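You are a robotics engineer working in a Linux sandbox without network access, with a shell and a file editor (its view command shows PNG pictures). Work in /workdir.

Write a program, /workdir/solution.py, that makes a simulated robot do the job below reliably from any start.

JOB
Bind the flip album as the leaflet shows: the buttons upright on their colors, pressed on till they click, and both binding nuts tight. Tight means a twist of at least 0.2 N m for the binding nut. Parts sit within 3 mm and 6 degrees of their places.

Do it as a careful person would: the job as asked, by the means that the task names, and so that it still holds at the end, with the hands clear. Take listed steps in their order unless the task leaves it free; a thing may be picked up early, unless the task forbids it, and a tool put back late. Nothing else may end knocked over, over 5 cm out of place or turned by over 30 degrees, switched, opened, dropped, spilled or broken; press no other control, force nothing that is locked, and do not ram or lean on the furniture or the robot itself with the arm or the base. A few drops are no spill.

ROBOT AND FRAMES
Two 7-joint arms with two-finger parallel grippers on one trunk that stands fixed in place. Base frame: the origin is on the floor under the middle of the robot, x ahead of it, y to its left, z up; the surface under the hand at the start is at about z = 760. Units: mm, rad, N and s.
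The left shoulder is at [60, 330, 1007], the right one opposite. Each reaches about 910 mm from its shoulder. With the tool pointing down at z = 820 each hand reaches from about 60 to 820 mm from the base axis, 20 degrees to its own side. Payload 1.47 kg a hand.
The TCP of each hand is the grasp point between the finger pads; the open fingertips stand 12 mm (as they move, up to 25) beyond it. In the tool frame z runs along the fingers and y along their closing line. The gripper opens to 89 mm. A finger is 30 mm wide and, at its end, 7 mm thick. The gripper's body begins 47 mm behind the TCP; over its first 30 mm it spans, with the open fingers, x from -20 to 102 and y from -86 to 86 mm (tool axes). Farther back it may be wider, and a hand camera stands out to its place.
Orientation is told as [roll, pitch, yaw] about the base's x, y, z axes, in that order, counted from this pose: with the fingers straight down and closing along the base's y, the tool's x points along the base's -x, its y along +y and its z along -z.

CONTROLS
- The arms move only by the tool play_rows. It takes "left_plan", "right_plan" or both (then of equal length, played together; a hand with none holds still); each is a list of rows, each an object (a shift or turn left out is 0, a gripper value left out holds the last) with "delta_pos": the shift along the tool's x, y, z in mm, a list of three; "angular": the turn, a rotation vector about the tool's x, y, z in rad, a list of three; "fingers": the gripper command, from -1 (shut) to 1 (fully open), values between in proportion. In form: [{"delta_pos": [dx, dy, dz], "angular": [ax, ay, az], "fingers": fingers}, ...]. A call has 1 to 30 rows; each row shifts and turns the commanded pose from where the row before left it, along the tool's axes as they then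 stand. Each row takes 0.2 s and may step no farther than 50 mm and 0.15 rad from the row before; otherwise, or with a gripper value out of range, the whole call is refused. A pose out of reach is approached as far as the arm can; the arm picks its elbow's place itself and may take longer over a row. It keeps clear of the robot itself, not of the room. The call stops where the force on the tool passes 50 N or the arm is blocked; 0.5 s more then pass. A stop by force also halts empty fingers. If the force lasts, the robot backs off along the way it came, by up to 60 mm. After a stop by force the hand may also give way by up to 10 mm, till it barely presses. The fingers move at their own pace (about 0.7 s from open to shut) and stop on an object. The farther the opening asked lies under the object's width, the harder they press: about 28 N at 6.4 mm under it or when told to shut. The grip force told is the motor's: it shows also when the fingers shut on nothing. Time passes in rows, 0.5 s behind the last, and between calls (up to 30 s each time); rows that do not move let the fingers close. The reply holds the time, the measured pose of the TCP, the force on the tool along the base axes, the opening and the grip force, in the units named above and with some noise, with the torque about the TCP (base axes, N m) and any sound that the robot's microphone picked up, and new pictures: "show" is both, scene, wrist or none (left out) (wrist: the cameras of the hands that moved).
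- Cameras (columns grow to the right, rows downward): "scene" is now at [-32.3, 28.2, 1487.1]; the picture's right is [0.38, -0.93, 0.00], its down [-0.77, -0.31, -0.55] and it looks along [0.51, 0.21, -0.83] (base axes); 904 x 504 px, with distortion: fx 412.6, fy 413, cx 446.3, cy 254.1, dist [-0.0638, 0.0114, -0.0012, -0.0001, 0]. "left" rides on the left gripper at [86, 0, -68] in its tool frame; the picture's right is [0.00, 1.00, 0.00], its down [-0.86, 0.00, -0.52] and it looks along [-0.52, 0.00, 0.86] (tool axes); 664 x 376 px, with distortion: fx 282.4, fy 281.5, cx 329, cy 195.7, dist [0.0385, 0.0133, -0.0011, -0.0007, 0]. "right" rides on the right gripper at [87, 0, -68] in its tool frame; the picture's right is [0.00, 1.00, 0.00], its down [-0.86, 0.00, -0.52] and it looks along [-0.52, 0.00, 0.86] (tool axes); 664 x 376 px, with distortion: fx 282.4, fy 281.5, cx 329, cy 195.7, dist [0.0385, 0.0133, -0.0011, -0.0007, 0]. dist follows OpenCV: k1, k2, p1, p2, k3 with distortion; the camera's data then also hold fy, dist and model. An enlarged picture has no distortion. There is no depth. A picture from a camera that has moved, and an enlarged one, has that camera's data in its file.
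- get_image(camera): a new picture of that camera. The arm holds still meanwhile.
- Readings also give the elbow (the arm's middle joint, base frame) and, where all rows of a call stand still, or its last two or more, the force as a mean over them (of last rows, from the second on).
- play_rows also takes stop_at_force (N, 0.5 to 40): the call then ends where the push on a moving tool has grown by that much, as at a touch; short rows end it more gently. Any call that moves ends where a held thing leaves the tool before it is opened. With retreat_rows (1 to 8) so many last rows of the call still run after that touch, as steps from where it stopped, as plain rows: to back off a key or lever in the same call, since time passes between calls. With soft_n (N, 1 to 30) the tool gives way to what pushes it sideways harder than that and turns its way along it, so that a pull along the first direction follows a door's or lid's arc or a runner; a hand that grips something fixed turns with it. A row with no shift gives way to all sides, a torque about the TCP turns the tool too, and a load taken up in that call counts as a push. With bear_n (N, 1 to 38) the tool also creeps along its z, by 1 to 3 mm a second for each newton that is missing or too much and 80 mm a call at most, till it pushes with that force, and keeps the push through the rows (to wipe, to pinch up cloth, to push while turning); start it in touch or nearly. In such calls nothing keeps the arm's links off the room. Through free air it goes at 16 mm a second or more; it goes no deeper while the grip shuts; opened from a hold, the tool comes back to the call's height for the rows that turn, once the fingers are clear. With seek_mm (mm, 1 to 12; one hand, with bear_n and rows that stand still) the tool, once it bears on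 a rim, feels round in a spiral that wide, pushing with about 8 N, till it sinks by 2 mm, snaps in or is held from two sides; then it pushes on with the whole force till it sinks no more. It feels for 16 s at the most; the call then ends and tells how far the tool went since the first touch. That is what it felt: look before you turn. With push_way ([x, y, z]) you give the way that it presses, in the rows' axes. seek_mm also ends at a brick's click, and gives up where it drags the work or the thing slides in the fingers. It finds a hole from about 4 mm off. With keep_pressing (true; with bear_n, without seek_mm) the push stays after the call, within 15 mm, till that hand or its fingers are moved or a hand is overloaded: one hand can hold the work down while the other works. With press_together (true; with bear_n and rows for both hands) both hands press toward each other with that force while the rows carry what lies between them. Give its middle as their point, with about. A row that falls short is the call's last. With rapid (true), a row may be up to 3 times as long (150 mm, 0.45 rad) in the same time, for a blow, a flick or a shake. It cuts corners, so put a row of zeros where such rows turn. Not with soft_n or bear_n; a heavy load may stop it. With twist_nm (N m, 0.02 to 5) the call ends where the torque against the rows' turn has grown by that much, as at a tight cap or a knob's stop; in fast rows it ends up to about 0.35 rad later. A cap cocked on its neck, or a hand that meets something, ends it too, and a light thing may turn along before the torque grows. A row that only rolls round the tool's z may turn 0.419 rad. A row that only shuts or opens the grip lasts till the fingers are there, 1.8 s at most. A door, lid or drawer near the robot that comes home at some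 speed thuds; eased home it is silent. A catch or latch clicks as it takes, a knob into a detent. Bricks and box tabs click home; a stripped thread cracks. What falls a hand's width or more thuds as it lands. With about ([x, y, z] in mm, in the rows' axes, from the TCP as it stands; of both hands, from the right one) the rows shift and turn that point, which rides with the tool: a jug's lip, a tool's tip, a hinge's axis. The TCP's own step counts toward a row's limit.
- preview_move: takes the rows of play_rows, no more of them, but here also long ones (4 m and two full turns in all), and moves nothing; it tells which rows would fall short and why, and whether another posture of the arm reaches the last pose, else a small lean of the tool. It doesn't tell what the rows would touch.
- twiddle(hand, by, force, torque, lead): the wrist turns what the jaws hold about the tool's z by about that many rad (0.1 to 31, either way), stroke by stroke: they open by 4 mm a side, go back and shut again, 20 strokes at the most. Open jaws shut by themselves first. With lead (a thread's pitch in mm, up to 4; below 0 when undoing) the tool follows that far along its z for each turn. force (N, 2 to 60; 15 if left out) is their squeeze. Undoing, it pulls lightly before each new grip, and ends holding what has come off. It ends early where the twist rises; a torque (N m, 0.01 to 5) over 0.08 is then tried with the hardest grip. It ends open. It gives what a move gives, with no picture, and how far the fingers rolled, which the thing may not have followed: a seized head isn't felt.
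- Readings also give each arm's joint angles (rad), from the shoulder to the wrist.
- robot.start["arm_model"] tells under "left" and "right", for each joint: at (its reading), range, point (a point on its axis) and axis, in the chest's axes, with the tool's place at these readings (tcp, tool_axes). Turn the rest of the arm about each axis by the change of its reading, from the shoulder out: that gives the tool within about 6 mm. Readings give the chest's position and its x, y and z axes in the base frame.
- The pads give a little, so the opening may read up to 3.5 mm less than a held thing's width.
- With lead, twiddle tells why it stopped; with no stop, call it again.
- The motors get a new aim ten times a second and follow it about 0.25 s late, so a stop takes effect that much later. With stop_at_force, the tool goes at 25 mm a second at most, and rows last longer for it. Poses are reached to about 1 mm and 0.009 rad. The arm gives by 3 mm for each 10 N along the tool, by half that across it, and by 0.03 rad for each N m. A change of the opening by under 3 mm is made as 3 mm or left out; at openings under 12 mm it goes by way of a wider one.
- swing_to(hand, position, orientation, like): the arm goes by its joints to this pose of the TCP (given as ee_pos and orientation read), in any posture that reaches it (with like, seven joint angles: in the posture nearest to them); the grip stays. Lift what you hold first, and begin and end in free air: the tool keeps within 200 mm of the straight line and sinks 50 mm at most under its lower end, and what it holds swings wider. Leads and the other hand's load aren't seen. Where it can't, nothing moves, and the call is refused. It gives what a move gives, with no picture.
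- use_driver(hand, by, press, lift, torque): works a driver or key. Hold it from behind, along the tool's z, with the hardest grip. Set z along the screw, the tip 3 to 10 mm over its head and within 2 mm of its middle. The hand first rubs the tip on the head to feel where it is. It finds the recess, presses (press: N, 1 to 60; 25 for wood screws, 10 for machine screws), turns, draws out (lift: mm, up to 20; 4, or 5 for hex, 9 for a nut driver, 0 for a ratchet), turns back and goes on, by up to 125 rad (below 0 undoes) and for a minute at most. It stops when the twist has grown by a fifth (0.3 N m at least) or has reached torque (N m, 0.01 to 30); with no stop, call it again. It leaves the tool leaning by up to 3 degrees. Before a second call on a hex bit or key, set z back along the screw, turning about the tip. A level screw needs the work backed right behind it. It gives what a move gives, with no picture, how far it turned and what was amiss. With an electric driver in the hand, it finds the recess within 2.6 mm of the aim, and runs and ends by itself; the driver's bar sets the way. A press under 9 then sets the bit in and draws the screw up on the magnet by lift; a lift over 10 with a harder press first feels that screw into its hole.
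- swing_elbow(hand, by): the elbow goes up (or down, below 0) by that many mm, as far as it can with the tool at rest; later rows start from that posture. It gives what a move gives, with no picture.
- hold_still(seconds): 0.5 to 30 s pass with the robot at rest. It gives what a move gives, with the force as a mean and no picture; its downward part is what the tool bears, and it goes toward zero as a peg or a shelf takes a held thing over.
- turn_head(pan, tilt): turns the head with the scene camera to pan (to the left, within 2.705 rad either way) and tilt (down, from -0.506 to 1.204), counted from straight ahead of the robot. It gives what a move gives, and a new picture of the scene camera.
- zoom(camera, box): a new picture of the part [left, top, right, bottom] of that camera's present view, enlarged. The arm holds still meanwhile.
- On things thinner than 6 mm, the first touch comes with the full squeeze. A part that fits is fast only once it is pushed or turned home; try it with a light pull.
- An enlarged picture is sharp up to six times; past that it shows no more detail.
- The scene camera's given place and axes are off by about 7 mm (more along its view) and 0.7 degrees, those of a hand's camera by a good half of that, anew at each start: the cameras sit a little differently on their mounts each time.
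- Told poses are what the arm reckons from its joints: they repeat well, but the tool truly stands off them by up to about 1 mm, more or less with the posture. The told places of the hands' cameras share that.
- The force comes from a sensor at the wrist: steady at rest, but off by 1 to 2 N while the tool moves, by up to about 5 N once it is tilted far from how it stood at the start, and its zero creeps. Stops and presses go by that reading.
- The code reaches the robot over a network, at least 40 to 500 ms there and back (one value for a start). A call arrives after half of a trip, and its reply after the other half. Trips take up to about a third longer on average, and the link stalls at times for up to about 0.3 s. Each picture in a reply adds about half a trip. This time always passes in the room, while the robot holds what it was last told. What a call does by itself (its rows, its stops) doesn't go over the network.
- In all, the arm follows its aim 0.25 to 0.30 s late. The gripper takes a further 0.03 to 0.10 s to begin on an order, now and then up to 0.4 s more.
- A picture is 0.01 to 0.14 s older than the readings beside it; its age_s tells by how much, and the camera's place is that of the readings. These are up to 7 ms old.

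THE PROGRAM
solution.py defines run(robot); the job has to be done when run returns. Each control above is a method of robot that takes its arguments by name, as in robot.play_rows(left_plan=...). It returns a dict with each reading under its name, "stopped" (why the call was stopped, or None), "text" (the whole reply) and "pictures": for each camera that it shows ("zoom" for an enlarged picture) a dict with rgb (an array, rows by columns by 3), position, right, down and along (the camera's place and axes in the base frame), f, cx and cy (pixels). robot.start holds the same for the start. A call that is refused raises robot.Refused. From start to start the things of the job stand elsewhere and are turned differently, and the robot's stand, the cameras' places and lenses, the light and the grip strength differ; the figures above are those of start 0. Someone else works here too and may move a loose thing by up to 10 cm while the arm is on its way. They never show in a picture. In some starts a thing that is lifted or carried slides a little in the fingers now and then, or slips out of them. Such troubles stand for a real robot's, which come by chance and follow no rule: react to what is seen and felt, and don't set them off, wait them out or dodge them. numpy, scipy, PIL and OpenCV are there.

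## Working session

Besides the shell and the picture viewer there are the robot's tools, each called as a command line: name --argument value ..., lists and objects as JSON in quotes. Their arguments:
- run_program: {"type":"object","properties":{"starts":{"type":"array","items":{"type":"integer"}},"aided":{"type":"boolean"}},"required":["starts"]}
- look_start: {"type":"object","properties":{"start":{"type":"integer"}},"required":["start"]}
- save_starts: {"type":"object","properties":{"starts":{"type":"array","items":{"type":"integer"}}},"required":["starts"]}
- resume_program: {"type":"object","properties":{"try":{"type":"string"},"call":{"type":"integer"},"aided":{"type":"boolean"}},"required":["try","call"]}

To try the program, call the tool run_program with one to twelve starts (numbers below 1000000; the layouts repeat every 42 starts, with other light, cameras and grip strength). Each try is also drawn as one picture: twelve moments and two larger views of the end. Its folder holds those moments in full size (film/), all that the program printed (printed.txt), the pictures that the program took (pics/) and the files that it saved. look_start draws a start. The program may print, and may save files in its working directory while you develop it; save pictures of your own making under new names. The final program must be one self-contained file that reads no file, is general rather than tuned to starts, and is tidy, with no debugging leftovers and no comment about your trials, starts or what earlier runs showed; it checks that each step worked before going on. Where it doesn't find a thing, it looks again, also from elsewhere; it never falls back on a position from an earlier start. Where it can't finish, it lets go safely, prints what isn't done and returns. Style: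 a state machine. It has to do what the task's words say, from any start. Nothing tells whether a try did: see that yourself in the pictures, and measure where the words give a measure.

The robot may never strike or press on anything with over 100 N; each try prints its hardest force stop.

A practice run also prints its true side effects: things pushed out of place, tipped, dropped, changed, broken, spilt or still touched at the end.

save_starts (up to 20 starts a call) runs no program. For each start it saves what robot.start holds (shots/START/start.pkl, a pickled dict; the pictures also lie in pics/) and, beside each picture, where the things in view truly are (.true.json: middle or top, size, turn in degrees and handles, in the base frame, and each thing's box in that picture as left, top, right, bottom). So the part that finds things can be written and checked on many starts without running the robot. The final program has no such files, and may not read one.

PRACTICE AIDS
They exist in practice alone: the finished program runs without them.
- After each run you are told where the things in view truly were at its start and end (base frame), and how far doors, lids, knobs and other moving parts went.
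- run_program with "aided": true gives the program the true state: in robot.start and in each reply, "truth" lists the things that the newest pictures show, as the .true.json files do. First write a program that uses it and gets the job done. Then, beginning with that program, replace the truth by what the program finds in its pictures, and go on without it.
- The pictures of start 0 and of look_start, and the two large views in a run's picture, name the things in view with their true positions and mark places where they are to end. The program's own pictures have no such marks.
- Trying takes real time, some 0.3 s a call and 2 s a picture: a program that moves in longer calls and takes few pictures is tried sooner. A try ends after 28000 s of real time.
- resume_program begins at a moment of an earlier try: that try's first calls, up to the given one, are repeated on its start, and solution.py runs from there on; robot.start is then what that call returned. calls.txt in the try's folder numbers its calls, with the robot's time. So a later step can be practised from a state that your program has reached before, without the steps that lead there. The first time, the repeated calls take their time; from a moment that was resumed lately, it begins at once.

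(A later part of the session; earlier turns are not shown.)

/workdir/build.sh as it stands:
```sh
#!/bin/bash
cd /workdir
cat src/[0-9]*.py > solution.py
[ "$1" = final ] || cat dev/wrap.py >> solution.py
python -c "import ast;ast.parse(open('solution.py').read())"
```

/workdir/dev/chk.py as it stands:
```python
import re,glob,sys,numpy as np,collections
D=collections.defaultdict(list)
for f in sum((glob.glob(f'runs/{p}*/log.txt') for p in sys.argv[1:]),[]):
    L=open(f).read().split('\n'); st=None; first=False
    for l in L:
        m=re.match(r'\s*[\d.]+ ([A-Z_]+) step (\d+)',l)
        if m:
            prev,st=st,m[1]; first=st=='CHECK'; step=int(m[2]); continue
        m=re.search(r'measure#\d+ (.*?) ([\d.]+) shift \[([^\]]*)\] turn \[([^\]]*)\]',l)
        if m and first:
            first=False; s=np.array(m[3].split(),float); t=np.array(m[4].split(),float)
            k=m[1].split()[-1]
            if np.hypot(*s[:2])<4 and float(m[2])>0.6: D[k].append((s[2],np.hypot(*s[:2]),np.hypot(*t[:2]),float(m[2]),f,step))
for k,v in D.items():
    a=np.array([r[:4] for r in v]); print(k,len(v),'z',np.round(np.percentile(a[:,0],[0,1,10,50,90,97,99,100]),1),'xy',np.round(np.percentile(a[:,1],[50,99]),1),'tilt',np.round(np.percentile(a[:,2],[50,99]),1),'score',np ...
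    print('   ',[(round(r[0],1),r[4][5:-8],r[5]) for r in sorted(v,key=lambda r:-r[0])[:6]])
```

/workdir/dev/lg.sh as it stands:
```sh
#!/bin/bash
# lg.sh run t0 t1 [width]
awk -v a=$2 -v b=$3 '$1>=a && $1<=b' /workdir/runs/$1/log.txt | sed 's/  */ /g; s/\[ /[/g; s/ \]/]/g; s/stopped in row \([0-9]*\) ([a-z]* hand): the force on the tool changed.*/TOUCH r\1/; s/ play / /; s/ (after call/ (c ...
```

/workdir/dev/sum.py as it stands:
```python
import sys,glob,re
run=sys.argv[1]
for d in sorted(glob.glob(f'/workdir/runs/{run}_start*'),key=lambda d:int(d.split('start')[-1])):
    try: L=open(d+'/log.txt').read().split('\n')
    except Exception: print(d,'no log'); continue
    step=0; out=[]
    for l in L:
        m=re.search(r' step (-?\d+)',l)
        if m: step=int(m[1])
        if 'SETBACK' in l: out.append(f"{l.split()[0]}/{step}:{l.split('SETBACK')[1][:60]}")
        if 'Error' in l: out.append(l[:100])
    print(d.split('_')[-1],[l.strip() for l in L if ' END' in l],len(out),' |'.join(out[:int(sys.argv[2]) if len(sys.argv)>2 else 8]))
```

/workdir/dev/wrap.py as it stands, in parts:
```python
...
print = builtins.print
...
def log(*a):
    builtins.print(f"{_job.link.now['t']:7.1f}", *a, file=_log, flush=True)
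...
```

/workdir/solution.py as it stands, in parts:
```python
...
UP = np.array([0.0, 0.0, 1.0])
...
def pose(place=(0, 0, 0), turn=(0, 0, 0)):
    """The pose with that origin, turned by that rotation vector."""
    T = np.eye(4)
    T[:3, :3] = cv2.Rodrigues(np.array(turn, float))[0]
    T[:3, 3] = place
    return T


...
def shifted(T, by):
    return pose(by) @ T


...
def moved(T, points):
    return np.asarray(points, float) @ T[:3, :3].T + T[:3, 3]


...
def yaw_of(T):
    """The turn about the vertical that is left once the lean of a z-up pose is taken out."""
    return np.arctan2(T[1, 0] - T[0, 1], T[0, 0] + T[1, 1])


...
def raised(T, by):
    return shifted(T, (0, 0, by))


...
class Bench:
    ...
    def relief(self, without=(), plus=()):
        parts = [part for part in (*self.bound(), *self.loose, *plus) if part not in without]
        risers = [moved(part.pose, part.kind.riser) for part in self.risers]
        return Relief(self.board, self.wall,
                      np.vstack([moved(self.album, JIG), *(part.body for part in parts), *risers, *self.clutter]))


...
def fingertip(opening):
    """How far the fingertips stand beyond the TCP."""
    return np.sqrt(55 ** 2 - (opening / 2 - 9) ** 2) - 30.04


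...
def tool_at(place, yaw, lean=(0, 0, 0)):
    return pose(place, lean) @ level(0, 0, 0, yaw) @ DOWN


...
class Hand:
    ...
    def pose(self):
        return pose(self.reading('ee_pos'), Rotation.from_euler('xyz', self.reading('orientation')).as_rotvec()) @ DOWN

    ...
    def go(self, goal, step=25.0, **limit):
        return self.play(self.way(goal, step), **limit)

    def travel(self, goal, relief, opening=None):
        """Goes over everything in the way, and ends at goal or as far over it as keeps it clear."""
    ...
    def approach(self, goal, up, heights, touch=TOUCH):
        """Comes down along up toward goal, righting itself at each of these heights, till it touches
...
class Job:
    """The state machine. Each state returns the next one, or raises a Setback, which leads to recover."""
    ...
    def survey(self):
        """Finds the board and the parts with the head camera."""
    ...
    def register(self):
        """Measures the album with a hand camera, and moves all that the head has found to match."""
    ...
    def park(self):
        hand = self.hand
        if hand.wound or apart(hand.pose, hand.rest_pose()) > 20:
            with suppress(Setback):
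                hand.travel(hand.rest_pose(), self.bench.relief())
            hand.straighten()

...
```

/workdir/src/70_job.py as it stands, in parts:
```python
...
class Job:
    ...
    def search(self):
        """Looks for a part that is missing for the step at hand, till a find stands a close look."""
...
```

```bash
cd /workdir && python dev/sum.py 055 900; python dev/chk.py 055
```

```text
start20 ['1290.2 END 18'] 2 585.6/11: the ghost button slipped out of the fingers |719.0/13: the bat button slipped out of the fingers
start21 ['1373.2 END 18'] 2 820.6/16: the nut slipped out of the fingers |1091.8/17: the nut is nowhere to be seen
start22 ['1193.6 END 18'] 1 93.0/1: the green page slipped out of the fingers
start23 ['1168.2 END 18'] 0 
start24 ['1452.8 END 18'] 0 
start25 ['1172.7 END 18'] 2 479.8/10: the fingers did not get hold of the pumpkin button |488.0/10: the pumpkin button is not where it was seen
start26 ['1866.9 END 18'] 7 128.5/1: the green page slipped out of the fingers |441.6/7: the orange page slipped out of the fingers |832.1/12: the fingers did not get hold of the cat button |841.1/12: the cat button is not where it was seen |1015.7/14: the washer is not where it was seen |1163.8/14: the washer is not where it was seen |1643.7/17: the nut slipped out of the fingers
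start27 ['1303.8 END 18'] 1 362.1/7: the orange page slipped out of the fingers
start28 ['1637.1 END 18'] 1 1010.5/16: the nut is not where it was seen
start29 ['1345.2 END 18'] 0 
spacer 50 z [-3.7 -3.1 -1.1  0.1  0.5  0.8  1.   1. ] xy [0.6 1.7] tilt [0.4 3.6] score [0.79 0.8  0.84]
    [(np.float64(1.0), '055_start25', 2), (np.float64(0.9), '055_start22', 6), (np.float64(0.7), '055_start20', 2), (np.float64(0.6), '055_start20', 6), (np.float64(0.6), '055_start24', 6), (np.float64(0.5), '055_start27', 0)]
page 40 z [0.1 0.2 0.4 0.8 1.3 1.6 1.9 2. ] xy [0.7 1.9] tilt [0.6 2. ] score [0.79 0.81 0.88]
    [(np.float64(2.0), '055_start28', 3), (np.float64(1.6), '055_start28', 5), (np.float64(1.6), '055_start27', 5), (np.float64(1.4), '055_start22', 3), (np.float64(1.3), '055_start24', 3), (np.float64(1.3), '055_start29', 3)]
cover 10 z [0.7 0.7 0.9 1.  1.4 1.4 1.4 1.4] xy [0.5 1.3] tilt [0.3 0.4] score [0.88 0.88 0.91]
    [(np.float64(1.4), '055_start28', 9), (np.float64(1.4), '055_start24', 9), (np.float64(1.1), '055_start27', 9), (np.float64(1.0), '055_start25', 9), (np.float64(1.0), '055_start29', 9), (np.float64(1.0), '055_start20', 9)]
button 43 z [-0.1 -0.1  0.   0.3  0.9  1.2  1.3  1.4] xy [0.8 1.7] tilt [0.3 0.7] score [0.88 0.89 0.93]
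    [(np.float64(1.4), '055_start26', 10), (np.float64(1.2), '055_start28', 12), (np.float64(0.9), '055_start27', 10), (np.float64(0.9), '055_start22', 11), (np.float64(0.9), '055_start20', 11), (np.float64(0.8), '055_start24', 11)]
washer 20 z [0.8 0.8 0.9 1.4 1.9 2.  2.  2.1] xy [0.7 1.3] tilt [0.3 1.2] score [0.82 0.84 0.85]
    [(np.float64(2.1), '055_start26', 15), (np.float64(1.9), '055_start21', 15), (np.float64(1.9), '055_start22', 15), (np.float64(1.8), '055_start20', 15), (np.float64(1.6), '055_start25', 15), (np.float64(1.6), '055_start28', 15)]
nut 20 z [0.9 0.9 1.1 1.8 2.1 2.2 2.2 2.2] xy [0.5 1.3] tilt [0.4 1. ] score [0.82 0.84 0.89]
    [(np.float64(2.2), '055_start25', 17), (np.float64(2.2), '055_start28', 16), (np.float64(2.1), '055_start25', 16), (np.float64(2.0), '055_start28', 17), (np.float64(2.0), '055_start22', 17), (np.float64(2.0), '055_start21', 17)]
```

View /workdir/runs/055_start26/film.png

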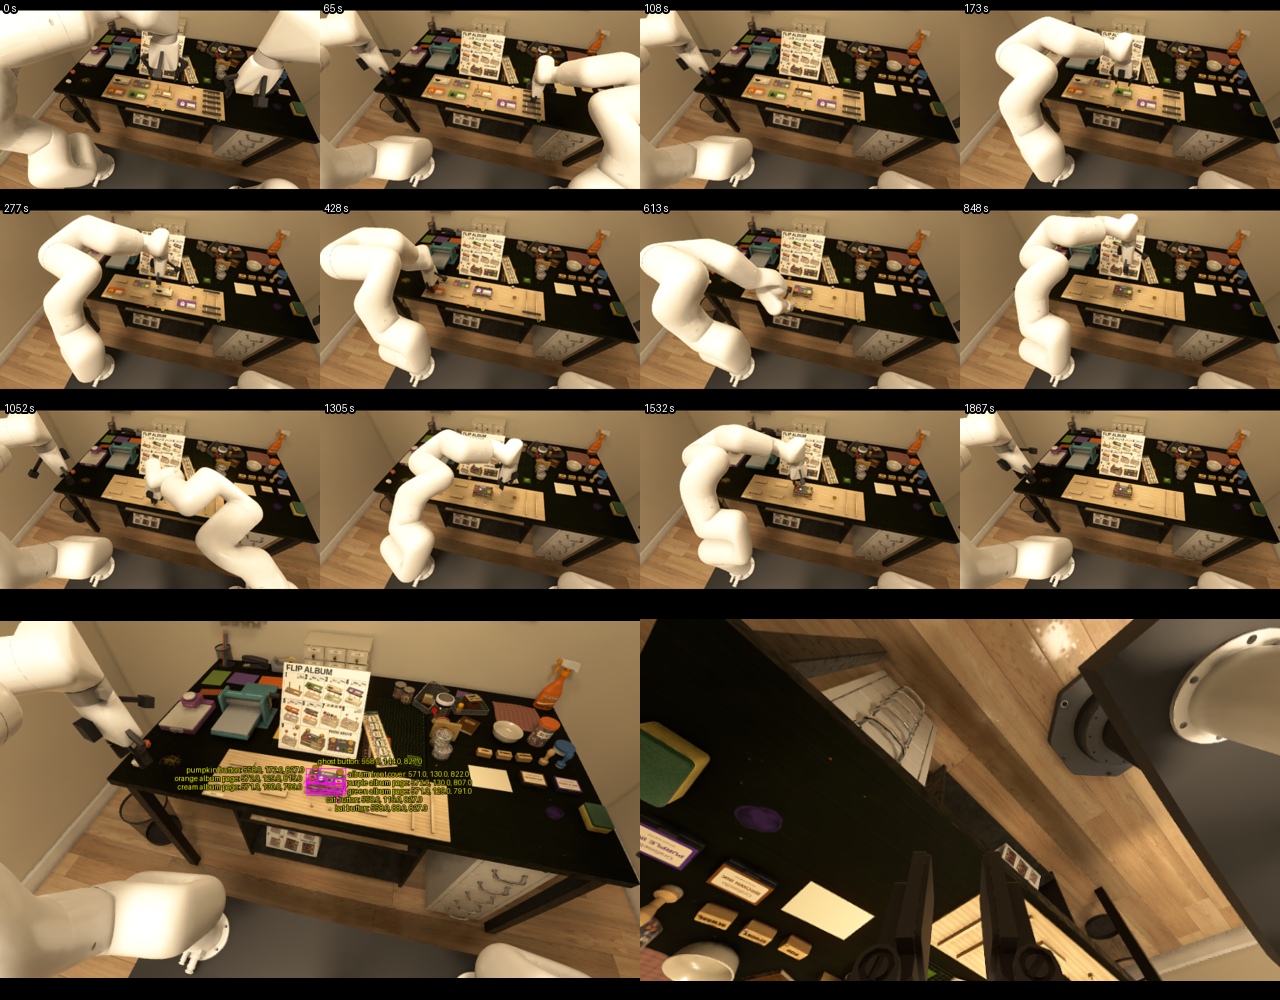

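```bash
cd /workdir && grep -E "album shift|SETBACK" runs/055_start26/log.txt | cut -c1-170; for s in 20 21 22 23 24 25 26 27 28 29; do echo -n "start $s snaps $(grep -c snap runs/055_start$s/log.txt) "; grep -oE "Tz [-0-9.]+" runs/055_start$s/log.txt | awk '{print $2}' | sort -g | tail -4 | tr '\n' ' '; echo; done; cat dev/sum.py
```

```text
   79.0    album shift [0.4  0.99 0.04] [576.16 130.   780.84] yaw 0.1 lean [0. 0.]
  128.5 !! SETBACK the green page slipped out of the fingers
  153.9    album shift [-0.76 -1.18 -0.31] [575.4  128.82 780.49] yaw 0.1 lean [0. 0.]
  203.9    album shift [0.63 1.36 0.6 ] [576.03 130.19 781.4 ] yaw 0.1 lean [0. 0.]
  256.6    album shift [-0.34 -0.94 -0.03] [575.7  129.25 780.77] yaw -0.1 lean [0. 0.]
  297.3    album shift [-0.1   0.25 -0.56] [575.6  129.5  780.21] yaw -0.2 lean [0. 0.]
  343.6    album shift [-0.63 -0.2   0.48] [574.96 129.3  780.69] yaw -0.0 lean [0. 0.]
  394.0    album shift [0.55 1.07 0.03] [575.52 130.37 780.83] yaw 0.0 lean [0. 0.]
  441.6 !! SETBACK the orange page slipped out of the fingers
  490.2    album shift [-4.29 -1.99 -0.45] [571.23 128.38 780.35] yaw -0.1 lean [0. 0.]
  534.6    album shift [0.62 0.32 0.4 ] [571.85 128.7  780.75] yaw -0.1 lean [0. 0.]
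  572.8    album shift [-0.55 -0.44 -0.18] [571.3  128.26 780.57] yaw 0.1 lean [0. 0.]
  619.2    album shift [-0.3  -0.2   0.88] [571.   128.06 781.45] yaw 0.1 lean [0. 0.]
  743.5    album shift [1.61 0.53 1.  ] [572.61 128.59 781.8 ] yaw 0.1 lean [0. 0.]
  832.1 !! SETBACK the fingers did not get hold of the cat button
  841.1 !! SETBACK the cat button is not where it was seen
  883.9    album shift [-1.1  -1.18  0.63] [571.51 127.4  781.43] yaw 0.1 lean [0. 0.]
  966.5    album shift [-0.11  0.39 -0.13] [571.4 127.8 781.3] yaw 0.1 lean [0. 0.]
 1015.7 !! SETBACK the washer is not where it was seen
 1163.8 !! SETBACK the washer is not where it was seen
 1357.3    album shift [-0.01  0.62 -0.12] [571.39 128.41 780.68] yaw 0.2 lean [0. 0.]
 1398.6    album shift [ 0.23  0.02 -0.42] [571.62 128.43 780.25] yaw 0.2 lean [0. 0.]
 1445.1    album shift [ 0.55 -0.44  0.06] [572.17 127.99 780.31] yaw 0.2 lean [0. 0.]
 1643.7 !! SETBACK the nut slipped out of the fingers
 1684.9    album shift [-0.36  0.3   0.  ] [571.8  128.29 780.31] yaw 0.2 lean [0. 0.]
start 20 snaps 4 0.26 0.27 0.3 0.31 
start 21 snaps 4 0.24 0.25 0.25 0.25 
start 22 snaps 4 0.27 0.27 0.3 0.31 
start 23 snaps 4 0.25 0.26 0.32 0.33 
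start 24 snaps 4 0.25 0.27 0.28 0.36 
start 25 snaps 4 0.23 0.25 0.26 0.26 
start 26 snaps 4 0.21 0.24 0.31 0.32 
start 27 snaps 4 0.27 0.27 0.31 0.31 
start 28 snaps 4 0.27 0.29 0.3 0.31 
start 29 snaps 4 0.26 0.27 0.3 0.3 
import sys,glob,re
run=sys.argv[1]
for d in sorted(glob.glob(f'/workdir/runs/{run}_start*'),key=lambda d:int(d.split('start')[-1])):
    try: L=open(d+'/log.txt').read().split('\n')
    except Exception: print(d,'no log'); continue
    step=0; out=[]
    for l in L:
        m=re.search(r' step (-?\d+)',l)
        if m: step=int(m[1])
        if 'SETBACK' in l: out.append(f"{l.split()[0]}/{step}:{l.split('SETBACK')[1][:60]}")
        if 'Error' in l: out.append(l[:100])
    print(d.split('_')[-1],[l.strip() for l in L if ' END' in l],len(out),' |'.join(out[:int(sys.argv[2]) if len(sys.argv)>2 else 8]))
```

```bash
cd /workdir && dev/lg.sh 055_start26 425 495 200
```

```text
 425.4 c228 l 13 [524.1 468.8 893.4] [0. -0. 1.58] F [-0.4 0.4 0.4] w 70.1 0.1 q [0.1 0.1 -0.4 2.1 0.1 0.9 -1.9] 
 425.4 measure#44 orange page 0.75 shift [0.16 0.3 0.07] tilt 1 [524.49 449.56 776.87] yaw -0.1 lean [-0.1 0.7] 
 425.4 CHOOSE step 7 (c 229)
 425.4 plan orange page left BIND gap 12 w 58.0 G [0. 0. 15.89] yaw 90.0 lean [0. 0.] tool [524.49 449.58 792.69] yaw 89.9 lean [0. 0.] goal [575.52 130.37 812.] yaw 0.0 lean [0. 0.] cpu 0.0
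 425.4 PICK step 7 (c 229)
 427.8 c230 l 5 [523.9 449.8 821.9] [0. -0. 1.57] F [-0.3 0. 0.5] w 70.1 0.0 
 430.4 c231 l 9 3.0 [524. 449.7 814.6] [0. -0. 1.57] F [-0.5 0.4 0.8] w 70.1 0.1 
 432.9 c232 l 9 3.0 [524. 449.7 804.5] [0. -0. 1.57] F [0.3 0.9 0.7] w 70.1 0.0 
 435.4 c233 l 9 3.0 [524. 449.4 793.1] [0. -0. 1.57] F [-0.3 0.2 0.4] w 70.1 0.1 
 437.2 c234 l 1 [524. 449.4 793.3] [0. -0. 1.57] F [-0.3 0.4 0.4] w 58.1 16.4 
 438.5 c235 l 3 [523.9 449.5 804.7] [0. -0. 1.57] F [0. 0.4 0.3] w 58.1 16.9 
 438.5 CARRY step 7 (c 235)
 441.6 c236 l 14 [526.2 169.7 861.7] [0. -0. 1.57] F [-0.2 0.1 0.5] w 50.9 0.0 q [0.4 0.2 -0.1 2.1 0. 0.8 -1.3] stopped in row 13 (left hand): the held thing left the tool; the commanded pose is now t
 441.6 !! SETBACK the orange page slipped out of the fingers
 441.6 RECOVER step 7 (c 236)
 441.6 SEARCH step 7 (c 236)
 447.4 c237 l 25 [526.6 150.3 956.3] [0. 0. -1.57] F [-0.1 0.4 0.7] w 70.1 0.1 q [0.6 0.1 -0.3 1.9 0. 1.1 1.9] 
 447.4 sightings#45 0 of 2 missing ['orange page']
 447.4 fallen#47 orange page 0.67 shift [-8.54 37.84 -56.56] [517. 207.66 788.45] yaw 7.3 lean [5.3 -42.8] 
 469.9 c239 l 30 [535.6 210.3 918.8] [0. -0. 0.66] F [-0.1 0.4 0.4] w 70.1 0.0 q [0.3 0.1 -0.1 2. 0. 1. -2.2] 
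 471.2 c240 l 3 [536.1 214.9 915.2] [-0. 0. 0.38] F [-0.3 0.4 0.6] w 70.1 0.1 
 471.2 measure#48 orange page 0.84 shift [0.11 -0.42 1.09] tilt 42 [517.01 206.94 786.55] yaw 7.0 lean [4.7 -41.8] 
 471.2 CHOOSE step 7 (c 241)
 471.2 plan orange page left BIND gap 12 w 41.2 G [2.67 -28. 26.61] yaw 180.0 lean [0. 10.3] tool [504.57 177.41 808.28] yaw -173.1 lean [3.4 -31.6] goal [575.52 130.37 812.] yaw 0.0 lean [0. 0.] cpu 
 471.2 PICK step 7 (c 241)
 478.3 c242 l 27 [484.9 175.2 830.4] [0.01 0.56 -3.02] F [-0.3 0.4 0.4] w 52.8 0.0 q [0.3 0. -0. 2.5 -1.4 0.2 1.8] 
 480.9 c243 l 9 3.0 [490.5 176.3 825.3] [0.01 0.56 -3.02] F [-0.2 0.4 0.3] w 52.8 0.0 
 483.2 c244 l 8 3.0 [496.7 177. 817.4] [0.01 0.55 -3.02] F [0.1 0.3 0.5] w 52.8 0.0 
 485.5 c245 l 8 3.0 [504.9 177.5 808.7] [0.01 0.55 -3.02] F [-0.4 0.5 0.2] w 52.8 0.1 
 486.6 c246 l 1 [505. 177.5 808.9] [0.01 0.55 -3.02] F [-0.3 0.6 0.5] w 43.9 24.9 
 487.7 c247 l 2 [497.3 176.8 817.6] [0.01 0.56 -3.02] F [1.3 0.1 -0.4] w 43.9 24.8 
 487.7 CARRY step 7 (c 247)
 490.2 c248 l 9 [565.6 109.2 872.2] [-0. -0.18 -3.14] F [-0.4 0.3 0.6] w 43.9 24.8 
 490.2 ALIGN step 7 (c 248)
 490.2 measure#49 orange page 0.63 shift [0.06 0.18 0.01] turn [-0.1 -0.26 -0.12] [562.29 137.44 845.41] yaw -0.1 lean [-0.1 -0.4] 
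 490.2 mark#50 0.91 shift [-4. -1.9 -0.]
 490.2 mark#51 0.94 shift [-3.87 -2.34 0.]
 490.2 album shift [-4.29 -1.99 -0.45] [571.23 128.38 780.35] yaw -0.1 lean [0. 0.]
 490.2 INSERT step 7 (c 253)
 494.2 c254 l 2 [575.4 100.9 872.6] [0. -0.2 -3.14] F [-0.2 0.4 0.2] w 43.9 25.2 
```

```bash
cd /workdir && grep -E "Tz" runs/055_start21/log.txt | grep -E " (28\.[0-9]|2[0-9]\.[0-9]|3[0-9]\.[0-9]) " | cut -c1-190 | tail -40
```

```text
 1199.8       c598 play l 30  [544.2  39.7 865.1] [-0.01  0.01  1.09] F [ 0.   0.4 -1.8] w 24.8 19.0  q [ 0.1  0.5  0.5  1.8 -0.3  0.9 -1.3] Tz 0.0  
 1201.5       c599 play l 5  [544.4  39.6 864.8] [-0.01  0.01  0.4 ] F [ 0.3  0.1 -0.7] w 24.8 18.5   Tz 0.01  
 1202.5       c600 play l 1  [544.5  39.7 866. ] [-0.01  0.01  0.4 ] F [-0.1 -0.3 -0.1] w 28.8 0.1   Tz 0.02  
 1206.8       c601 play l 18  [544.9  39.3 887.1] [0.   0.   2.61] F [ 0.1  0.  -0.1] w 36.8 0.1  q [ 0.3  0.4  0.3  1.8 -0.1  1.   0.1] Tz 0.0  
 1209.1       c602 play l 8 3.0 [544.9  39.4 861.1] [0.   0.   2.61] F [ 0.  -0.2  0. ] w 36.8 0.0   Tz 0.0  
 1270.2       c603 twid l 0  [545.2  39.1 858.2] [ 0.01 -0.    0.31] F [ 0.  -0.2 -0.2] w 37.2 0.0   Tz 0.0 17.994 
 1271.0       c604 play l 1  [545.2  39.1 858.2] [ 0.01 -0.    0.31] F [ 0.  -0.1 -0.2] w 37.2 0.1   Tz 0.0  
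 1275.2       c605 play l 17  [545.2  38.9 861.6] [ 0.   -0.    2.61] F [ 0.  -0.2  0. ] w 37.2 0.0  q [ 0.3  0.4  0.2  1.8 -0.1  0.9  0.1] Tz 0.0  
 1276.5       c606 play l 1  [545.3  39.2 861.6] [ 0.   -0.    2.61] F [0.1 0.  0.3] w 24.8 24.1   Tz 0.01  
 1277.3       c607 play l 1  [545.3  39.2 861.6] [ 0.   -0.    2.53] F [-0.3 -0.3  0.1] w 24.8 24.2   Tz 0.03  
 1278.2       c608 play l 1  [545.3  39.1 861.6] [ 0.   -0.    2.45] F [0.1 0.2 0.1] w 24.8 23.9   Tz 0.02  
 1279.0       c609 play l 1  [545.1  39.2 861.7] [0.   0.   2.37] F [-0.1 -0.3  0.1] w 24.8 23.9   Tz 0.02  
 1279.9       c610 play l 1  [544.7  39.2 861.6] [0.   0.   2.29] F [1. 0. 0.] w 24.8 24.1   Tz 0.02  
 1280.9       c611 play l 1  [544.5  39.2 861.5] [0.   0.   2.29] F [ 0.  -0.1  0. ] w 36.8 0.0   Tz 0.01  
 1282.2       c612 play l 3  [543.8  38.8 861.6] [0.   0.   2.61] F [-0.2 -0.3  0. ] w 36.8 0.0   Tz 0.0  
 1341.2       c613 twid l 0  [544.4  39.7 859.6] [0.02 0.   1.38] F [ 0.  -0.1  0. ] w 37.5 0.2   Tz 0.0 14.539 the twist at the wrist rose to the torque asked for
 1342.1       c614 play l 1  [544.4  39.6 859.6] [0.02 0.   1.38] F [-0.1 -0.2 -0.1] w 37.5 0.0   Tz 0.0  
 1344.5       c615 play l 9  [545.1  38.7 861.2] [ 0.   -0.    2.61] F [ 0.1 -0.3 -0.6] w 37.5 0.1   Tz 0.01  
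 1345.7       c616 play l 1  [544.7  39.  861.5] [0.   0.   2.61] F [0.5 0.5 0.4] w 24.8 24.2   Tz 0.0  
 1346.5       c617 play l 1  [544.8  38.8 861.5] [0.   0.   2.53] F [0.3 0.1 0.2] w 24.8 23.8   Tz 0.09  
 1347.4       c618 play l 1  [544.8  38.8 861.5] [0.   0.   2.45] F [-0.2 -0.7 -0.1] w 24.8 24.2   Tz 0.15  
 1348.2       c619 play l 1  [544.7  38.8 861.5] [0.   0.   2.37] F [ 0.  -0.1  0.1] w 24.8 24.2   Tz 0.12  
 1349.1       c620 play l 1  [544.7  38.8 861.5] [0.  0.  2.3] F [-0.2 -0.5  0.2] w 24.8 23.9   Tz 0.18  
 1349.9       c621 play l 1  [544.8  38.7 861.5] [0.   0.   2.21] F [-0.5 -0.3  2. ] w 24.5 24.1   Tz 0.14  
 1350.8       c622 play l 1  [544.8  38.5 861.5] [0.   0.   2.14] F [-0.3 -0.2  2.7] w 24.5 23.6   Tz 0.18  
 1351.7       c623 play l 1  [544.5  38.8 861.5] [-0.    0.01  2.05] F [ 2.  -2.3  1.6] w 24.8 23.7   Tz 0.18  
 1352.5       c624 play l 1  [544.7  38.7 861.4] [ 0.   -0.01  1.98] F [ 0.1 -0.6  2.2] w 24.8 24.2   Tz 0.25  
 1353.4       c625 play l 1  [544.6  38.7 861.4] [ 0.   -0.01  1.9 ] F [-0.5 -0.6  2.9] w 24.8 23.8   Tz 0.23  
 1354.2       c626 play l 1  [544.5  39.  861.4] [ 0.   -0.    1.82] F [ 0.1 -2.   2.2] w 24.8 23.7   Tz 0.24  
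 1355.1       c627 play l 1  [544.5  39.1 861.3] [-0.   -0.    1.74] F [-0.4 -0.7  2.8] w 24.8 23.4   Tz 0.22  
 1355.9       c628 play l 1  [544.4  39.1 861.2] [-0.   -0.    1.66] F [-0.2 -0.9  2.6] w 24.8 23.5   Tz 0.22  
 1356.8       c629 play l 1  [544.4  39.2 861.1] [-0.   -0.    1.58] F [-0.3 -0.5  2.6] w 24.8 24.0   Tz 0.14  
 1357.7       c630 play l 1  [544.1  39.5 861. ] [-0.  -0.   1.5] F [-0.2 -0.6  2.7] w 24.8 24.2   Tz 0.16  
 1358.5       c631 play l 1  [544.2  39.  860.8] [0.   0.   1.42] F [-0.5 -0.3  2.6] w 24.5 23.9   Tz 0.19  
 1359.3       c632 play l 1  [544.2  39.1 860.7] [0.   0.   1.34] F [-0.7 -0.5  3.1] w 24.8 24.2   Tz 0.25  
 1360.2       c633 play l 1  [544.1  39.1 860.6] [0.   0.   1.27] F [-0.6 -0.1  2.9] w 24.8 24.1   Tz 0.19  
 1361.1       c634 play l 1  [544.4  38.5 860.6] [0.   0.   1.19] F [-1.9 -0.5  1.1] w 24.8 23.6   Tz 0.18  
 1362.0       c635 play l 1  [544.9  38.8 860.7] [0.   0.   1.11] F [ 0.1 -0.5  0. ] w 24.8 24.0   Tz 0.12  
 1363.0       c636 play l 1  [544.9  38.8 860.6] [0.  0.  1.1] F [ 0.  -0.2  0.1] w 36.8 0.0   Tz 0.0  
 1364.1       c637 play l 2  [544.6  38.4 874. ] [0.  0.  1.1] F [-0.2 -0.2 -0.1] w 36.8 0.1   Tz 0.0  
```

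```bash
cd /workdir && cat > dev/twist.py <<'E'
import sys,glob,re
rows=[]
for run in sys.argv[1:]:
  for d in sorted(glob.glob(f'/workdir/runs/{run}_start*'),key=lambda d:int(d.split('start')[-1])):
    try: L=open(d+'/log.txt').read().split('\n')
    except Exception: continue
    step=0; tw={16:[],17:[]}; g=0
    for l in L:
        m=re.search(r' step (-?\d+)',l)
        if m: step=int(m[1])
        m=re.search(r' w [\d.]+ ([\d.]+) .*Tz ([-\d.]+)',l)
        if m and step in tw and float(m[1])>15: tw[step].append(float(m[2])); g=max(g,float(m[1]))
    print(d.split('/')[-1],'grip',g,[sorted(v)[-4:] for v in tw.values()])
E
python dev/twist.py 053 054 055; grep -h "album shift" runs/04*/log.txt runs/05*/log.txt | awk '{gsub(/[\[\]]/," "); if ($4*$4+$5*$5>16) print}' | head -20; grep -l "album shift" runs/0*/log.txt | while read f; do awk -v f=$f '/album shift/{gsub(/[\[\]]/," "); if(!x){x=$7;y=$8}; X=$7;Y=$8} END{d=sqrt((X-x)^2+(Y-y)^2); if(d>3.5) print f,d}' $f; done
```

```text
053_start84 grip 28.7 [[0.22, 0.25, 0.27, 0.29], [0.18, 0.2, 0.24, 0.29]]
053_start85 grip 0 [[], []]
053_start86 grip 28.3 [[0.24, 0.26, 0.27, 0.33], [0.2, 0.25, 0.27, 0.29]]
053_start87 grip 23.6 [[0.23, 0.23, 0.25, 0.25], [0.22, 0.23, 0.24, 0.26]]
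053_start88 grip 26.4 [[0.21, 0.21, 0.23, 0.27], [0.18, 0.21, 0.22, 0.28]]
053_start89 grip 28.4 [[0.19, 0.19, 0.26, 0.3], [0.2, 0.21, 0.25, 0.32]]
053_start90 grip 23.7 [[0.22, 0.24, 0.25, 0.25], [0.25, 0.26, 0.26, 0.26]]
053_start91 grip 28.5 [[0.2, 0.23, 0.23, 0.28], [0.19, 0.2, 0.26, 0.29]]
053_start92 grip 28.5 [[0.24, 0.24, 0.28, 0.31], [0.26, 0.28, 0.3, 0.31]]
053_start93 grip 28.4 [[0.23, 0.26, 0.27, 0.28], [0.23, 0.23, 0.24, 0.29]]
054_start85 grip 24.6 [[0.21, 0.22, 0.26, 0.31], [0.24, 0.26, 0.29, 0.3]]
054_start94 grip 26.6 [[0.22, 0.25, 0.25, 0.28], [0.25, 0.25, 0.29, 0.32]]
054_start95 grip 28.6 [[0.15, 0.16, 0.21, 0.27], [0.16, 0.17, 0.25, 0.29]]
054_start96 grip 28.5 [[0.23, 0.27, 0.28, 0.3], [0.21, 0.22, 0.25, 0.32]]
054_start97 grip 28.6 [[0.19, 0.2, 0.23, 0.29], [0.21, 0.22, 0.27, 0.35]]
054_start98 grip 28.6 [[0.23, 0.25, 0.26, 0.26], [0.25, 0.25, 0.26, 0.27]]
054_start99 grip 28.5 [[0.23, 0.25, 0.26, 0.29], [0.24, 0.26, 0.26, 0.33]]
054_start100 grip 22.8 [[0.26, 0.26, 0.26, 0.28], [0.24, 0.25, 0.26, 0.27]]
054_start101 grip 22.6 [[0.23, 0.23, 0.23, 0.24], [0.21, 0.22, 0.23, 0.24]]
054_start102 grip 28.7 [[0.24, 0.24, 0.25, 0.34], [0.21, 0.26, 0.28, 0.3]]
054_start103 grip 28.4 [[0.27, 0.3, 0.31, 0.32], [0.21, 0.25, 0.26, 0.32]]
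055_start20 grip 28.6 [[0.24, 0.26, 0.27, 0.31], [0.17, 0.18, 0.25, 0.3]]
055_start21 grip 24.5 [[0.22, 0.23, 0.24, 0.25], [0.23, 0.24, 0.25, 0.25]]
055_start22 grip 28.6 [[0.21, 0.23, 0.27, 0.31], [0.21, 0.23, 0.27, 0.3]]
055_start23 grip 28.4 [[0.21, 0.23, 0.25, 0.32], [0.24, 0.25, 0.26, 0.33]]
055_start24 grip 28.4 [[0.25, 0.27, 0.28, 0.36], [0.12, 0.14, 0.15, 0.23]]
055_start25 grip 21.9 [[0.21, 0.23, 0.25, 0.26], [0.18, 0.19, 0.2, 0.26]]
055_start26 grip 28.6 [[0.2, 0.2, 0.21, 0.31], [0.19, 0.19, 0.24, 0.32]]
055_start27 grip 28.7 [[0.22, 0.22, 0.27, 0.31], [0.23, 0.26, 0.27, 0.31]]
055_start28 grip 28.4 [[0.25, 0.26, 0.29, 0.31], [0.26, 0.26, 0.27, 0.3]]
055_start29 grip 26.7 [[0.23, 0.24, 0.27, 0.3], [0.21, 0.23, 0.26, 0.3]]
  633.2    album shift  -4.64 -0.04 -0.68   520.99 129.68 780.12  yaw -0.1 lean  0. 0. 
  490.2    album shift  -4.29 -1.99 -0.45   571.23 128.38 780.35  yaw -0.1 lean  0. 0. 
runs/024_start13/log.txt 4.13415
runs/055_start26/log.txt 4.68334
```

```bash
cd /workdir && tail -42 runs/055_start24/log.txt | cut -c1-200; echo; grep -B22 -A3 "1645\|Tz 0.26" runs/055_start25/log.txt | tail -36 | cut -c1-170
```

```text
 1261.6       c530 play r 7 3.0 [644.9  38.5 875.7] [-0.01  0.07 -1.32] F [-0.3  0.2 -0.7] w 24.9 16.4   Tz -0.07  
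 1263.7       c531 play r 6 3.0 [645.2  38.8 871.4] [-0.01  0.07 -1.32] F [-0.5  0.3 -0.6] w 24.9 17.1   Tz -0.07  
 1266.4       c532 play r 9 3.0 [644.8  38.  865.5] [-0.01  0.07 -1.32] F [0.7 0.6 1.2] w 24.9 16.6   Tz -0.05  
 1266.4 START_NUT step 17 (after call 532)
 1272.4       c533 play r 25  [643.8  40.6 865.1] [-0.01  0.07  1.48] F [2.6 2.6 1.3] w 24.9 16.5  q [ 0.5  1.   0.2  0.8 -0.2  1.4  2.3] Tz -0.04  
 1274.5       c534 play r 1  [643.8  40.6 864.8] [-0.01  0.07  1.47] F [-0.1  0.5  0.1] w 28.7 0.0   Tz -0.06  
 1274.5 TIGHTEN step 17 (after call 534)
 1279.3       c535 play r 19  [643.7  39.6 887.1] [-0.   -0.   -2.55] F [-0.2  0.5  0.1] w 36.8 0.1  q [ 0.3  1.   0.5  0.9 -0.4  1.4  0.1] Tz -0.06  
 1281.7       c536 play r 8 3.0 [643.9  39.3 861.7] [-0.   -0.   -2.55] F [-0.1  0.3 -0.1] w 36.8 0.1   Tz -0.06  
 1344.1       c537 twid r 0  [644.6  39.4 860.4] [ 0.01 -0.01  1.43] F [ 0.1  0.2 -0.1] w 36.5 0.0   Tz -0.06 17.994 
 1345.1       c538 play r 1  [644.6  39.4 860.4] [ 0.01 -0.01  1.43] F [ 0.2  0.2 -0.1] w 36.5 0.0   Tz -0.06  
 1349.4       c539 play r 17  [644.6  39.3 862.2] [ 0.   -0.   -2.54] F [ 0.   0.3 -0.2] w 36.5 0.0  q [ 0.5  0.9  0.2  0.9 -0.2  1.3  0. ] Tz -0.06  
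 1350.7       c540 play r 1  [644.6  39.5 862.6] [ 0.   -0.   -2.54] F [0.1 1.  0.1] w 24.9 27.5   Tz -0.05  
 1351.7       c541 play r 1  [644.6  39.5 862.6] [ 0.   -0.   -2.62] F [-0.2  0.6 -0.2] w 24.9 28.4   Tz -0.04  
 1352.8       c542 play r 1  [644.5  39.5 862.6] [ 0.   -0.   -2.71] F [-0.4 -0.3  1.7] w 24.9 28.1   Tz -0.05  
 1353.8       c543 play r 1  [644.5  39.4 862.6] [ 0.   -0.   -2.79] F [0.2 0.5 2.2] w 24.9 28.1   Tz -0.04  
 1354.9       c544 play r 1  [644.5  39.4 862.6] [ 0.    0.   -2.86] F [0.2 0.3 2.4] w 24.9 27.9   Tz -0.04  
 1356.2       c545 play r 1  [644.7  39.5 861.5] [ 0.   -0.   -2.87] F [-0.3  0.  -0.1] w 36.5 0.0   Tz -0.07  
 1357.7       c546 play r 3  [644.6  39.8 861.1] [ 0.    0.   -2.56] F [ 0.1  0.  -0.1] w 36.5 0.2   Tz -0.07  
 1425.7       c547 twid r 0  [645.9  40.2 859.4] [ 0.01 -0.01 -3.06] F [ 0.1  0.4 -0.1] w 37.7 0.2   Tz -0.06 15.952 the twist at the wrist rose to the torque asked for
 1426.8       c548 play r 1  [645.8  40.3 859.4] [ 0.01 -0.01 -3.06] F [ 0.   0.4 -0.1] w 37.7 0.0   Tz -0.07  
 1428.4       c549 play r 4  [644.4  39.6 862.1] [-0.   -0.   -2.55] F [-0.1  0.2  0.1] w 37.7 0.1   Tz -0.07  
 1429.7       c550 play r 1  [644.7  39.5 862.5] [-0.   -0.   -2.55] F [0.1 0.1 0.2] w 24.9 27.6   Tz -0.09  
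 1430.8       c551 play r 1  [644.5  39.7 862.5] [-0.   -0.   -2.62] F [-0.2  0.2  0. ] w 24.9 27.8   Tz 0.0  
 1431.8       c552 play r 1  [644.4  39.7 862.5] [-0.   -0.   -2.71] F [-0.5  0.3  0.1] w 24.9 27.7   Tz 0.05  
 1432.9       c553 play r 1  [644.1  39.6 862.5] [-0.    0.   -2.78] F [-0.7 -0.3  1.6] w 24.9 27.5   Tz 0.09  
 1433.9       c554 play r 1  [644.1  39.7 862.5] [ 0.    0.   -2.87] F [-1.3 -0.8  2.4] w 24.9 28.2   Tz 0.06  
 1435.0       c555 play r 1  [644.3  39.8 862.5] [ 0.   -0.   -2.95] F [-1.9 -0.9  3. ] w 24.9 27.8   Tz 0.11  
 1436.1       c556 play r 1  [644.3  39.8 862.5] [ 0.    0.   -3.02] F [-0.6  0.1  2.4] w 24.9 27.6   Tz 0.12  
 1437.2       c557 play r 1  [644.4  39.8 862.5] [ 0.  -0.  -3.1] F [-1.1  1.4  2.3] w 24.9 28.2   Tz 0.14  
 1438.3       c558 play r 1  [644.1  39.8 862.5] [0.  0.  3.1] F [-0.6  1.1  3.6] w 24.9 27.3   Tz 0.15  
 1439.3       c559 play r 1  [644.4  39.8 862.5] [ 0.   -0.    3.02] F [-1.3  1.7  3.8] w 24.9 27.6   Tz 0.23  
 1441.0       c560 play r 1  [644.4  39.8 862.4] [ 0.   -0.    3.02] F [ 0.   0.2 -0.1] w 36.5 0.2   Tz -0.06  
 1442.2       c561 play r 1  [645.6  38.6 863.8] [ 0.   -0.    3.01] F [ 0.2  0.3 -0.1] w 36.5 0.0   Tz -0.06  
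 1442.2 CHECK step 17 (after call 561)
 1444.3       c562 play r 6  [624.1  37.2 951.9] [ 0.   -0.   -3.02] F [0.  0.2 0.3] w 69.6 0.1   Tz -0.08  
 1444.3    measure#95 nut 0.96 shift [-0.17 -0.03  0.91] turn [-0.19 -0.17  1.78] [644.35  39.64 843.11] yaw 1.6 lean [-0.2 -0.2] 
 1444.3 CHOOSE step 18 (after call 563)
 1444.3 FINISH step 18 (after call 563)
 1451.6       c564 play r 29  [ 327.8 -539.9 1058.8] [-0.01  0.    2.02] F [-0.1  0.5  0.1] w 69.6 0.0  q [-0.1 -0.5 -0.4  2.2 -0.2  1.4  0.7] Tz -0.08  
 1452.8       c565 swin r 0  [ 330.1 -539.7 1059.9] [-0.    0.    2.03] F [0.  0.4 0. ] w 69.6 0.0   Tz -0.08  
 1452.8 END 18

  958.4       c503 play l 1  [596.2 269.5 861.5] [0.   0.   2.23] F [ 0.1 -1.6  1.9] w 24.4 20.9   Tz 0.2  
  959.2       c504 play l 1  [596.2 269.5 861.5] [0.   0.   2.15] F [ 0.4 -1.9  1.5] w 24.4 21.1   Tz 0.16  
  960.0       c505 play l 1  [596.4 269.4 861.4] [ 0.   -0.    2.08] F [-1.6 -1.8  2.1] w 24.4 20.4   Tz 0.19  
  960.7       c506 play l 1  [596.2 269.6 861.4] [-0.  0.  2.] F [-1.2 -2.2  2. ] w 24.8 21.9   Tz 0.2  
  961.5       c507 play l 1  [596.2 269.7 861.3] [0.   0.   1.92] F [-1.5 -2.1  2.3] w 24.8 20.9   Tz 0.21  
  962.3       c508 play l 1  [596.3 269.7 861.3] [ 0.   -0.    1.84] F [-1.6 -1.9  2.5] w 24.8 21.2   Tz 0.26  
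  963.0       c509 play l 1  [596.2 269.9 861.3] [ 0.   -0.    1.76] F [-0.7 -0.7  2.2] w 24.8 21.2   Tz 0.25  
  963.8       c510 play l 1  [596.1 270.2 861.1] [ 0.   -0.    1.68] F [-0.5 -0.3  2. ] w 24.8 20.9   Tz 0.23  
  964.6       c511 play l 1  [596.1 270.3 861.1] [ 0.  -0.   1.6] F [-0.6  1.6  0.4] w 24.8 20.4   Tz 0.17  
--
 1086.5       c541 play l 1  [595.9 189.2 862.6] [ 0.   -0.01  2.88] F [ 0.4  1.7 -0.7] w 24.8 20.9   Tz -0.03  
 1087.2       c542 play l 1  [596.  189.2 862.5] [ 0.   -0.01  2.79] F [ 0.   1.4 -0.6] w 24.8 20.8   Tz -0.01  
 1088.0       c543 play l 1  [596.  189.1 862.5] [ 0.   -0.01  2.72] F [-0.9  1.   1.4] w 24.8 21.0   Tz 0.0  
 1088.8       c544 play l 1  [595.9 189.1 862.5] [ 0.   -0.01  2.64] F [-0.7  0.9  1.7] w 24.8 21.1   Tz 0.0  
 1089.5       c545 play l 1  [595.9 189.  862.5] [ 0.   -0.01  2.56] F [-0.3  1.6  2.1] w 24.8 20.8   Tz 0.0  
 1090.5       c546 play l 1  [596.  189.  861.2] [ 0.   -0.01  2.56] F [-0.2  0.6 -0.7] w 36.8 0.0   Tz -0.02  
 1091.7       c547 play l 3  [595.6 189.7 860.3] [0.   0.   2.87] F [-0.3  0.8 -1. ] w 36.8 0.1   Tz -0.02  
 1149.2       c548 twid l 0  [595.  189.3 858.8] [0.01 0.01 1.55] F [-0.2  0.9 -0.5] w 37.6 0.0   Tz -0.02 14.573 the twist at the wrist rose to the torque asked for
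 1150.0       c549 play l 1  [594.9 189.3 858.8] [0.01 0.01 1.55] F [-0.3  0.8 -0.5] w 37.6 0.0   Tz -0.02  
 1152.6       c550 play l 10  [595.7 189.4 861.7] [-0.    0.    2.87] F [ 0.   0.8 -0.3] w 37.6 0.1   Tz -0.03  
 1153.7       c551 play l 1  [595.7 189.6 861.8] [-0.    0.    2.87] F [ 0.2  1.7 -0.6] w 24.8 21.3   Tz -0.04  
 1154.5       c552 play l 1  [595.7 189.3 861.8] [-0.   0.   2.8] F [-0.3  1.3 -0.5] w 24.8 21.1   Tz 0.06  
 1155.3       c553 play l 1  [595.6 189.3 861.8] [-0.    0.    2.72] F [-0.4  0.8 -0.7] w 24.8 21.0   Tz 0.09  
 1156.0       c554 play l 1  [595.6 189.2 861.8] [-0.    0.    2.64] F [-0.6  0.6 -0.6] w 24.8 21.1   Tz 0.14  
 1156.8       c555 play l 1  [595.6 189.2 861.8] [-0.    0.    2.56] F [-0.3  0.9 -0.6] w 24.8 20.6   Tz 0.11  
 1157.6       c556 play l 1  [596.1 189.3 861.9] [ 0.   -0.    2.48] F [-0.8 -1.5 -0.3] w 24.8 20.6   Tz 0.15  
 1158.3       c557 play l 1  [596.  189.5 861.8] [0.  0.  2.4] F [-0.1 -1.6  1.3] w 24.8 20.8   Tz 0.18  
 1159.1       c558 play l 1  [595.7 189.6 861.7] [0.01 0.   2.33] F [-0.8 -0.9  2. ] w 24.8 21.0   Tz 0.19  
 1159.9       c559 play l 1  [595.6 189.6 861.6] [-0.    0.    2.24] F [-0.5 -0.6  1.5] w 24.8 20.9   Tz 0.16  
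 1160.7       c560 play l 1  [595.5 189.5 861.5] [-0.    0.    2.16] F [-0.8 -0.1  2.3] w 24.8 20.5   Tz 0.15  
 1161.4       c561 play l 1  [595.4 189.6 861.4] [-0.    0.    2.09] F [-0.7 -0.1  2.3] w 24.8 20.4   Tz 0.17  
 1162.2       c562 play l 1  [595.3 189.8 861.3] [-0.  0.  2.] F [-0.9  0.2  2.4] w 24.8 21.3   Tz 0.2  
 1163.0       c563 play l 1  [595.6 189.5 861.2] [ 0.   -0.    1.93] F [-0.7 -0.1  2.6] w 24.8 21.1   Tz 0.26  
 1163.9       c564 play l 1  [596.2 189.4 860.8] [ 0.   -0.    1.92] F [-0.2  0.9 -0.6] w 36.8 0.1   Tz -0.02  
 1164.9       c565 play l 2  [596.2 189.4 873.8] [ 0.   -0.    1.92] F [-0.3  1.  -0.6] w 36.8 0.1   Tz -0.02  
 1164.9 CHECK step 17 (after call 565)
```

```bash
cd /workdir && ./build.sh && cat >> solution.py <<'E'

def run(robot):
    global _job
    job = _job = Job(robot)
    job.survey(); job.register()
    hand, bench = job.hand, job.bench
    start = moved(bench.album, (0, -85, 0))
    tool = tool_at(start + UP * (fingertip(10) - 6), yaw_of(bench.album) + np.pi / 2 * 0 + np.pi/2)
    hand.travel(raised(tool, 40), bench.relief(), 10)
    hand.approach(tool, UP, (10, 0))
    hand.go(shifted(hand.aim, (0, 55, 0)), 2.0, stop_at_force=15)
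    print(hand.pose[:3, 3], hand.force, bench.album[:3, 3])
    hand.go(shifted(hand.aim, (0, -10, 0)))
    hand.go(raised(hand.aim, 80))
    job.park()
E
```

```text
(no output)
```

run_program --starts '[0]' --aided true

```text
start 0: the program ran to its end; ended at 59 s after 26 calls; force stops 0; side effects: none; picture: runs/056_start0/film.png
truly, at the start (base frame, mm): spacer strip middle [387.0, -140.0, 778.0], turned -90.0 degrees; green album page middle [423.0, 345.0, 779.0], turned -90.0 degrees; spacer strip middle [431.0, -140.0, 778.0], turned -90.0 degrees; cream album page middle [527.0, 500.0, 779.0], turned -90.0 degrees; spacer strip middle [475.0, -140.0, 778.0], turned -90.0 degrees; purple album page middle [423.0, 15.0, 779.0], turned -90.0 degrees; spacer strip middle [519.0, -140.0, 778.0], turned -90.0 degrees; orange album page middle [423.0, 500.0, 779.0], turned -90.0 degrees; spacer strip middle [563.0, -140.0, 778.0], turned -90.0 degrees; album front cover middle [527.0, 345.0, 778.0], turned -90.0 degrees; washer middle [395.0, 210.0, 776.0], turned -90.0 degrees; washer middle [395.0, 150.0, 776.0], turned -90.0 degrees; pumpkin button middle [354.0, 18.0, 769.0], turned -111.0 degrees; ghost button middle [606.0, 75.0, 765.0], turned 5.0 degrees; cat button middle [552.0, -6.0, 771.0], turned 70.0 degrees; bat button middle [584.0, 306.0, 771.0], turned 86.0 degrees
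truly, at the end (base frame, mm): spacer strip middle [388.0, -88.0, 778.0], turned -90.0 degrees; green album page middle [424.0, 397.0, 779.0], turned -90.0 degrees; spacer strip middle [432.0, -88.0, 778.0], turned -90.0 degrees; cream album page middle [528.0, 552.0, 779.0], turned -90.0 degrees; spacer strip middle [476.0, -88.0, 778.0], turned -90.0 degrees; purple album page middle [424.0, 67.0, 779.0], turned -90.0 degrees; spacer strip middle [519.0, -88.0, 778.0], turned -90.0 degrees; orange album page middle [424.0, 552.0, 779.0], turned -90.0 degrees; spacer strip middle [563.0, -88.0, 778.0], turned -90.0 degrees; album front cover middle [528.0, 396.0, 778.0], turned -90.0 degrees; washer middle [396.0, 262.0, 776.0], turned -90.0 degrees; washer middle [396.0, 202.0, 776.0], turned -90.0 degrees; pumpkin button middle [353.0, 38.0, 768.0], turned -76.0 degrees; ghost button middle [606.0, 75.0, 765.0], turned 5.0 degrees; cat button middle [553.0, 46.0, 771.0], turned 70.0 degrees; bat button middle [585.0, 358.0, 771.0], turned 86.0 degrees
[474.8 149.9 799.8] [ 0.1 -5.2  1.7] [474.94 179.97 780.8 ]
```

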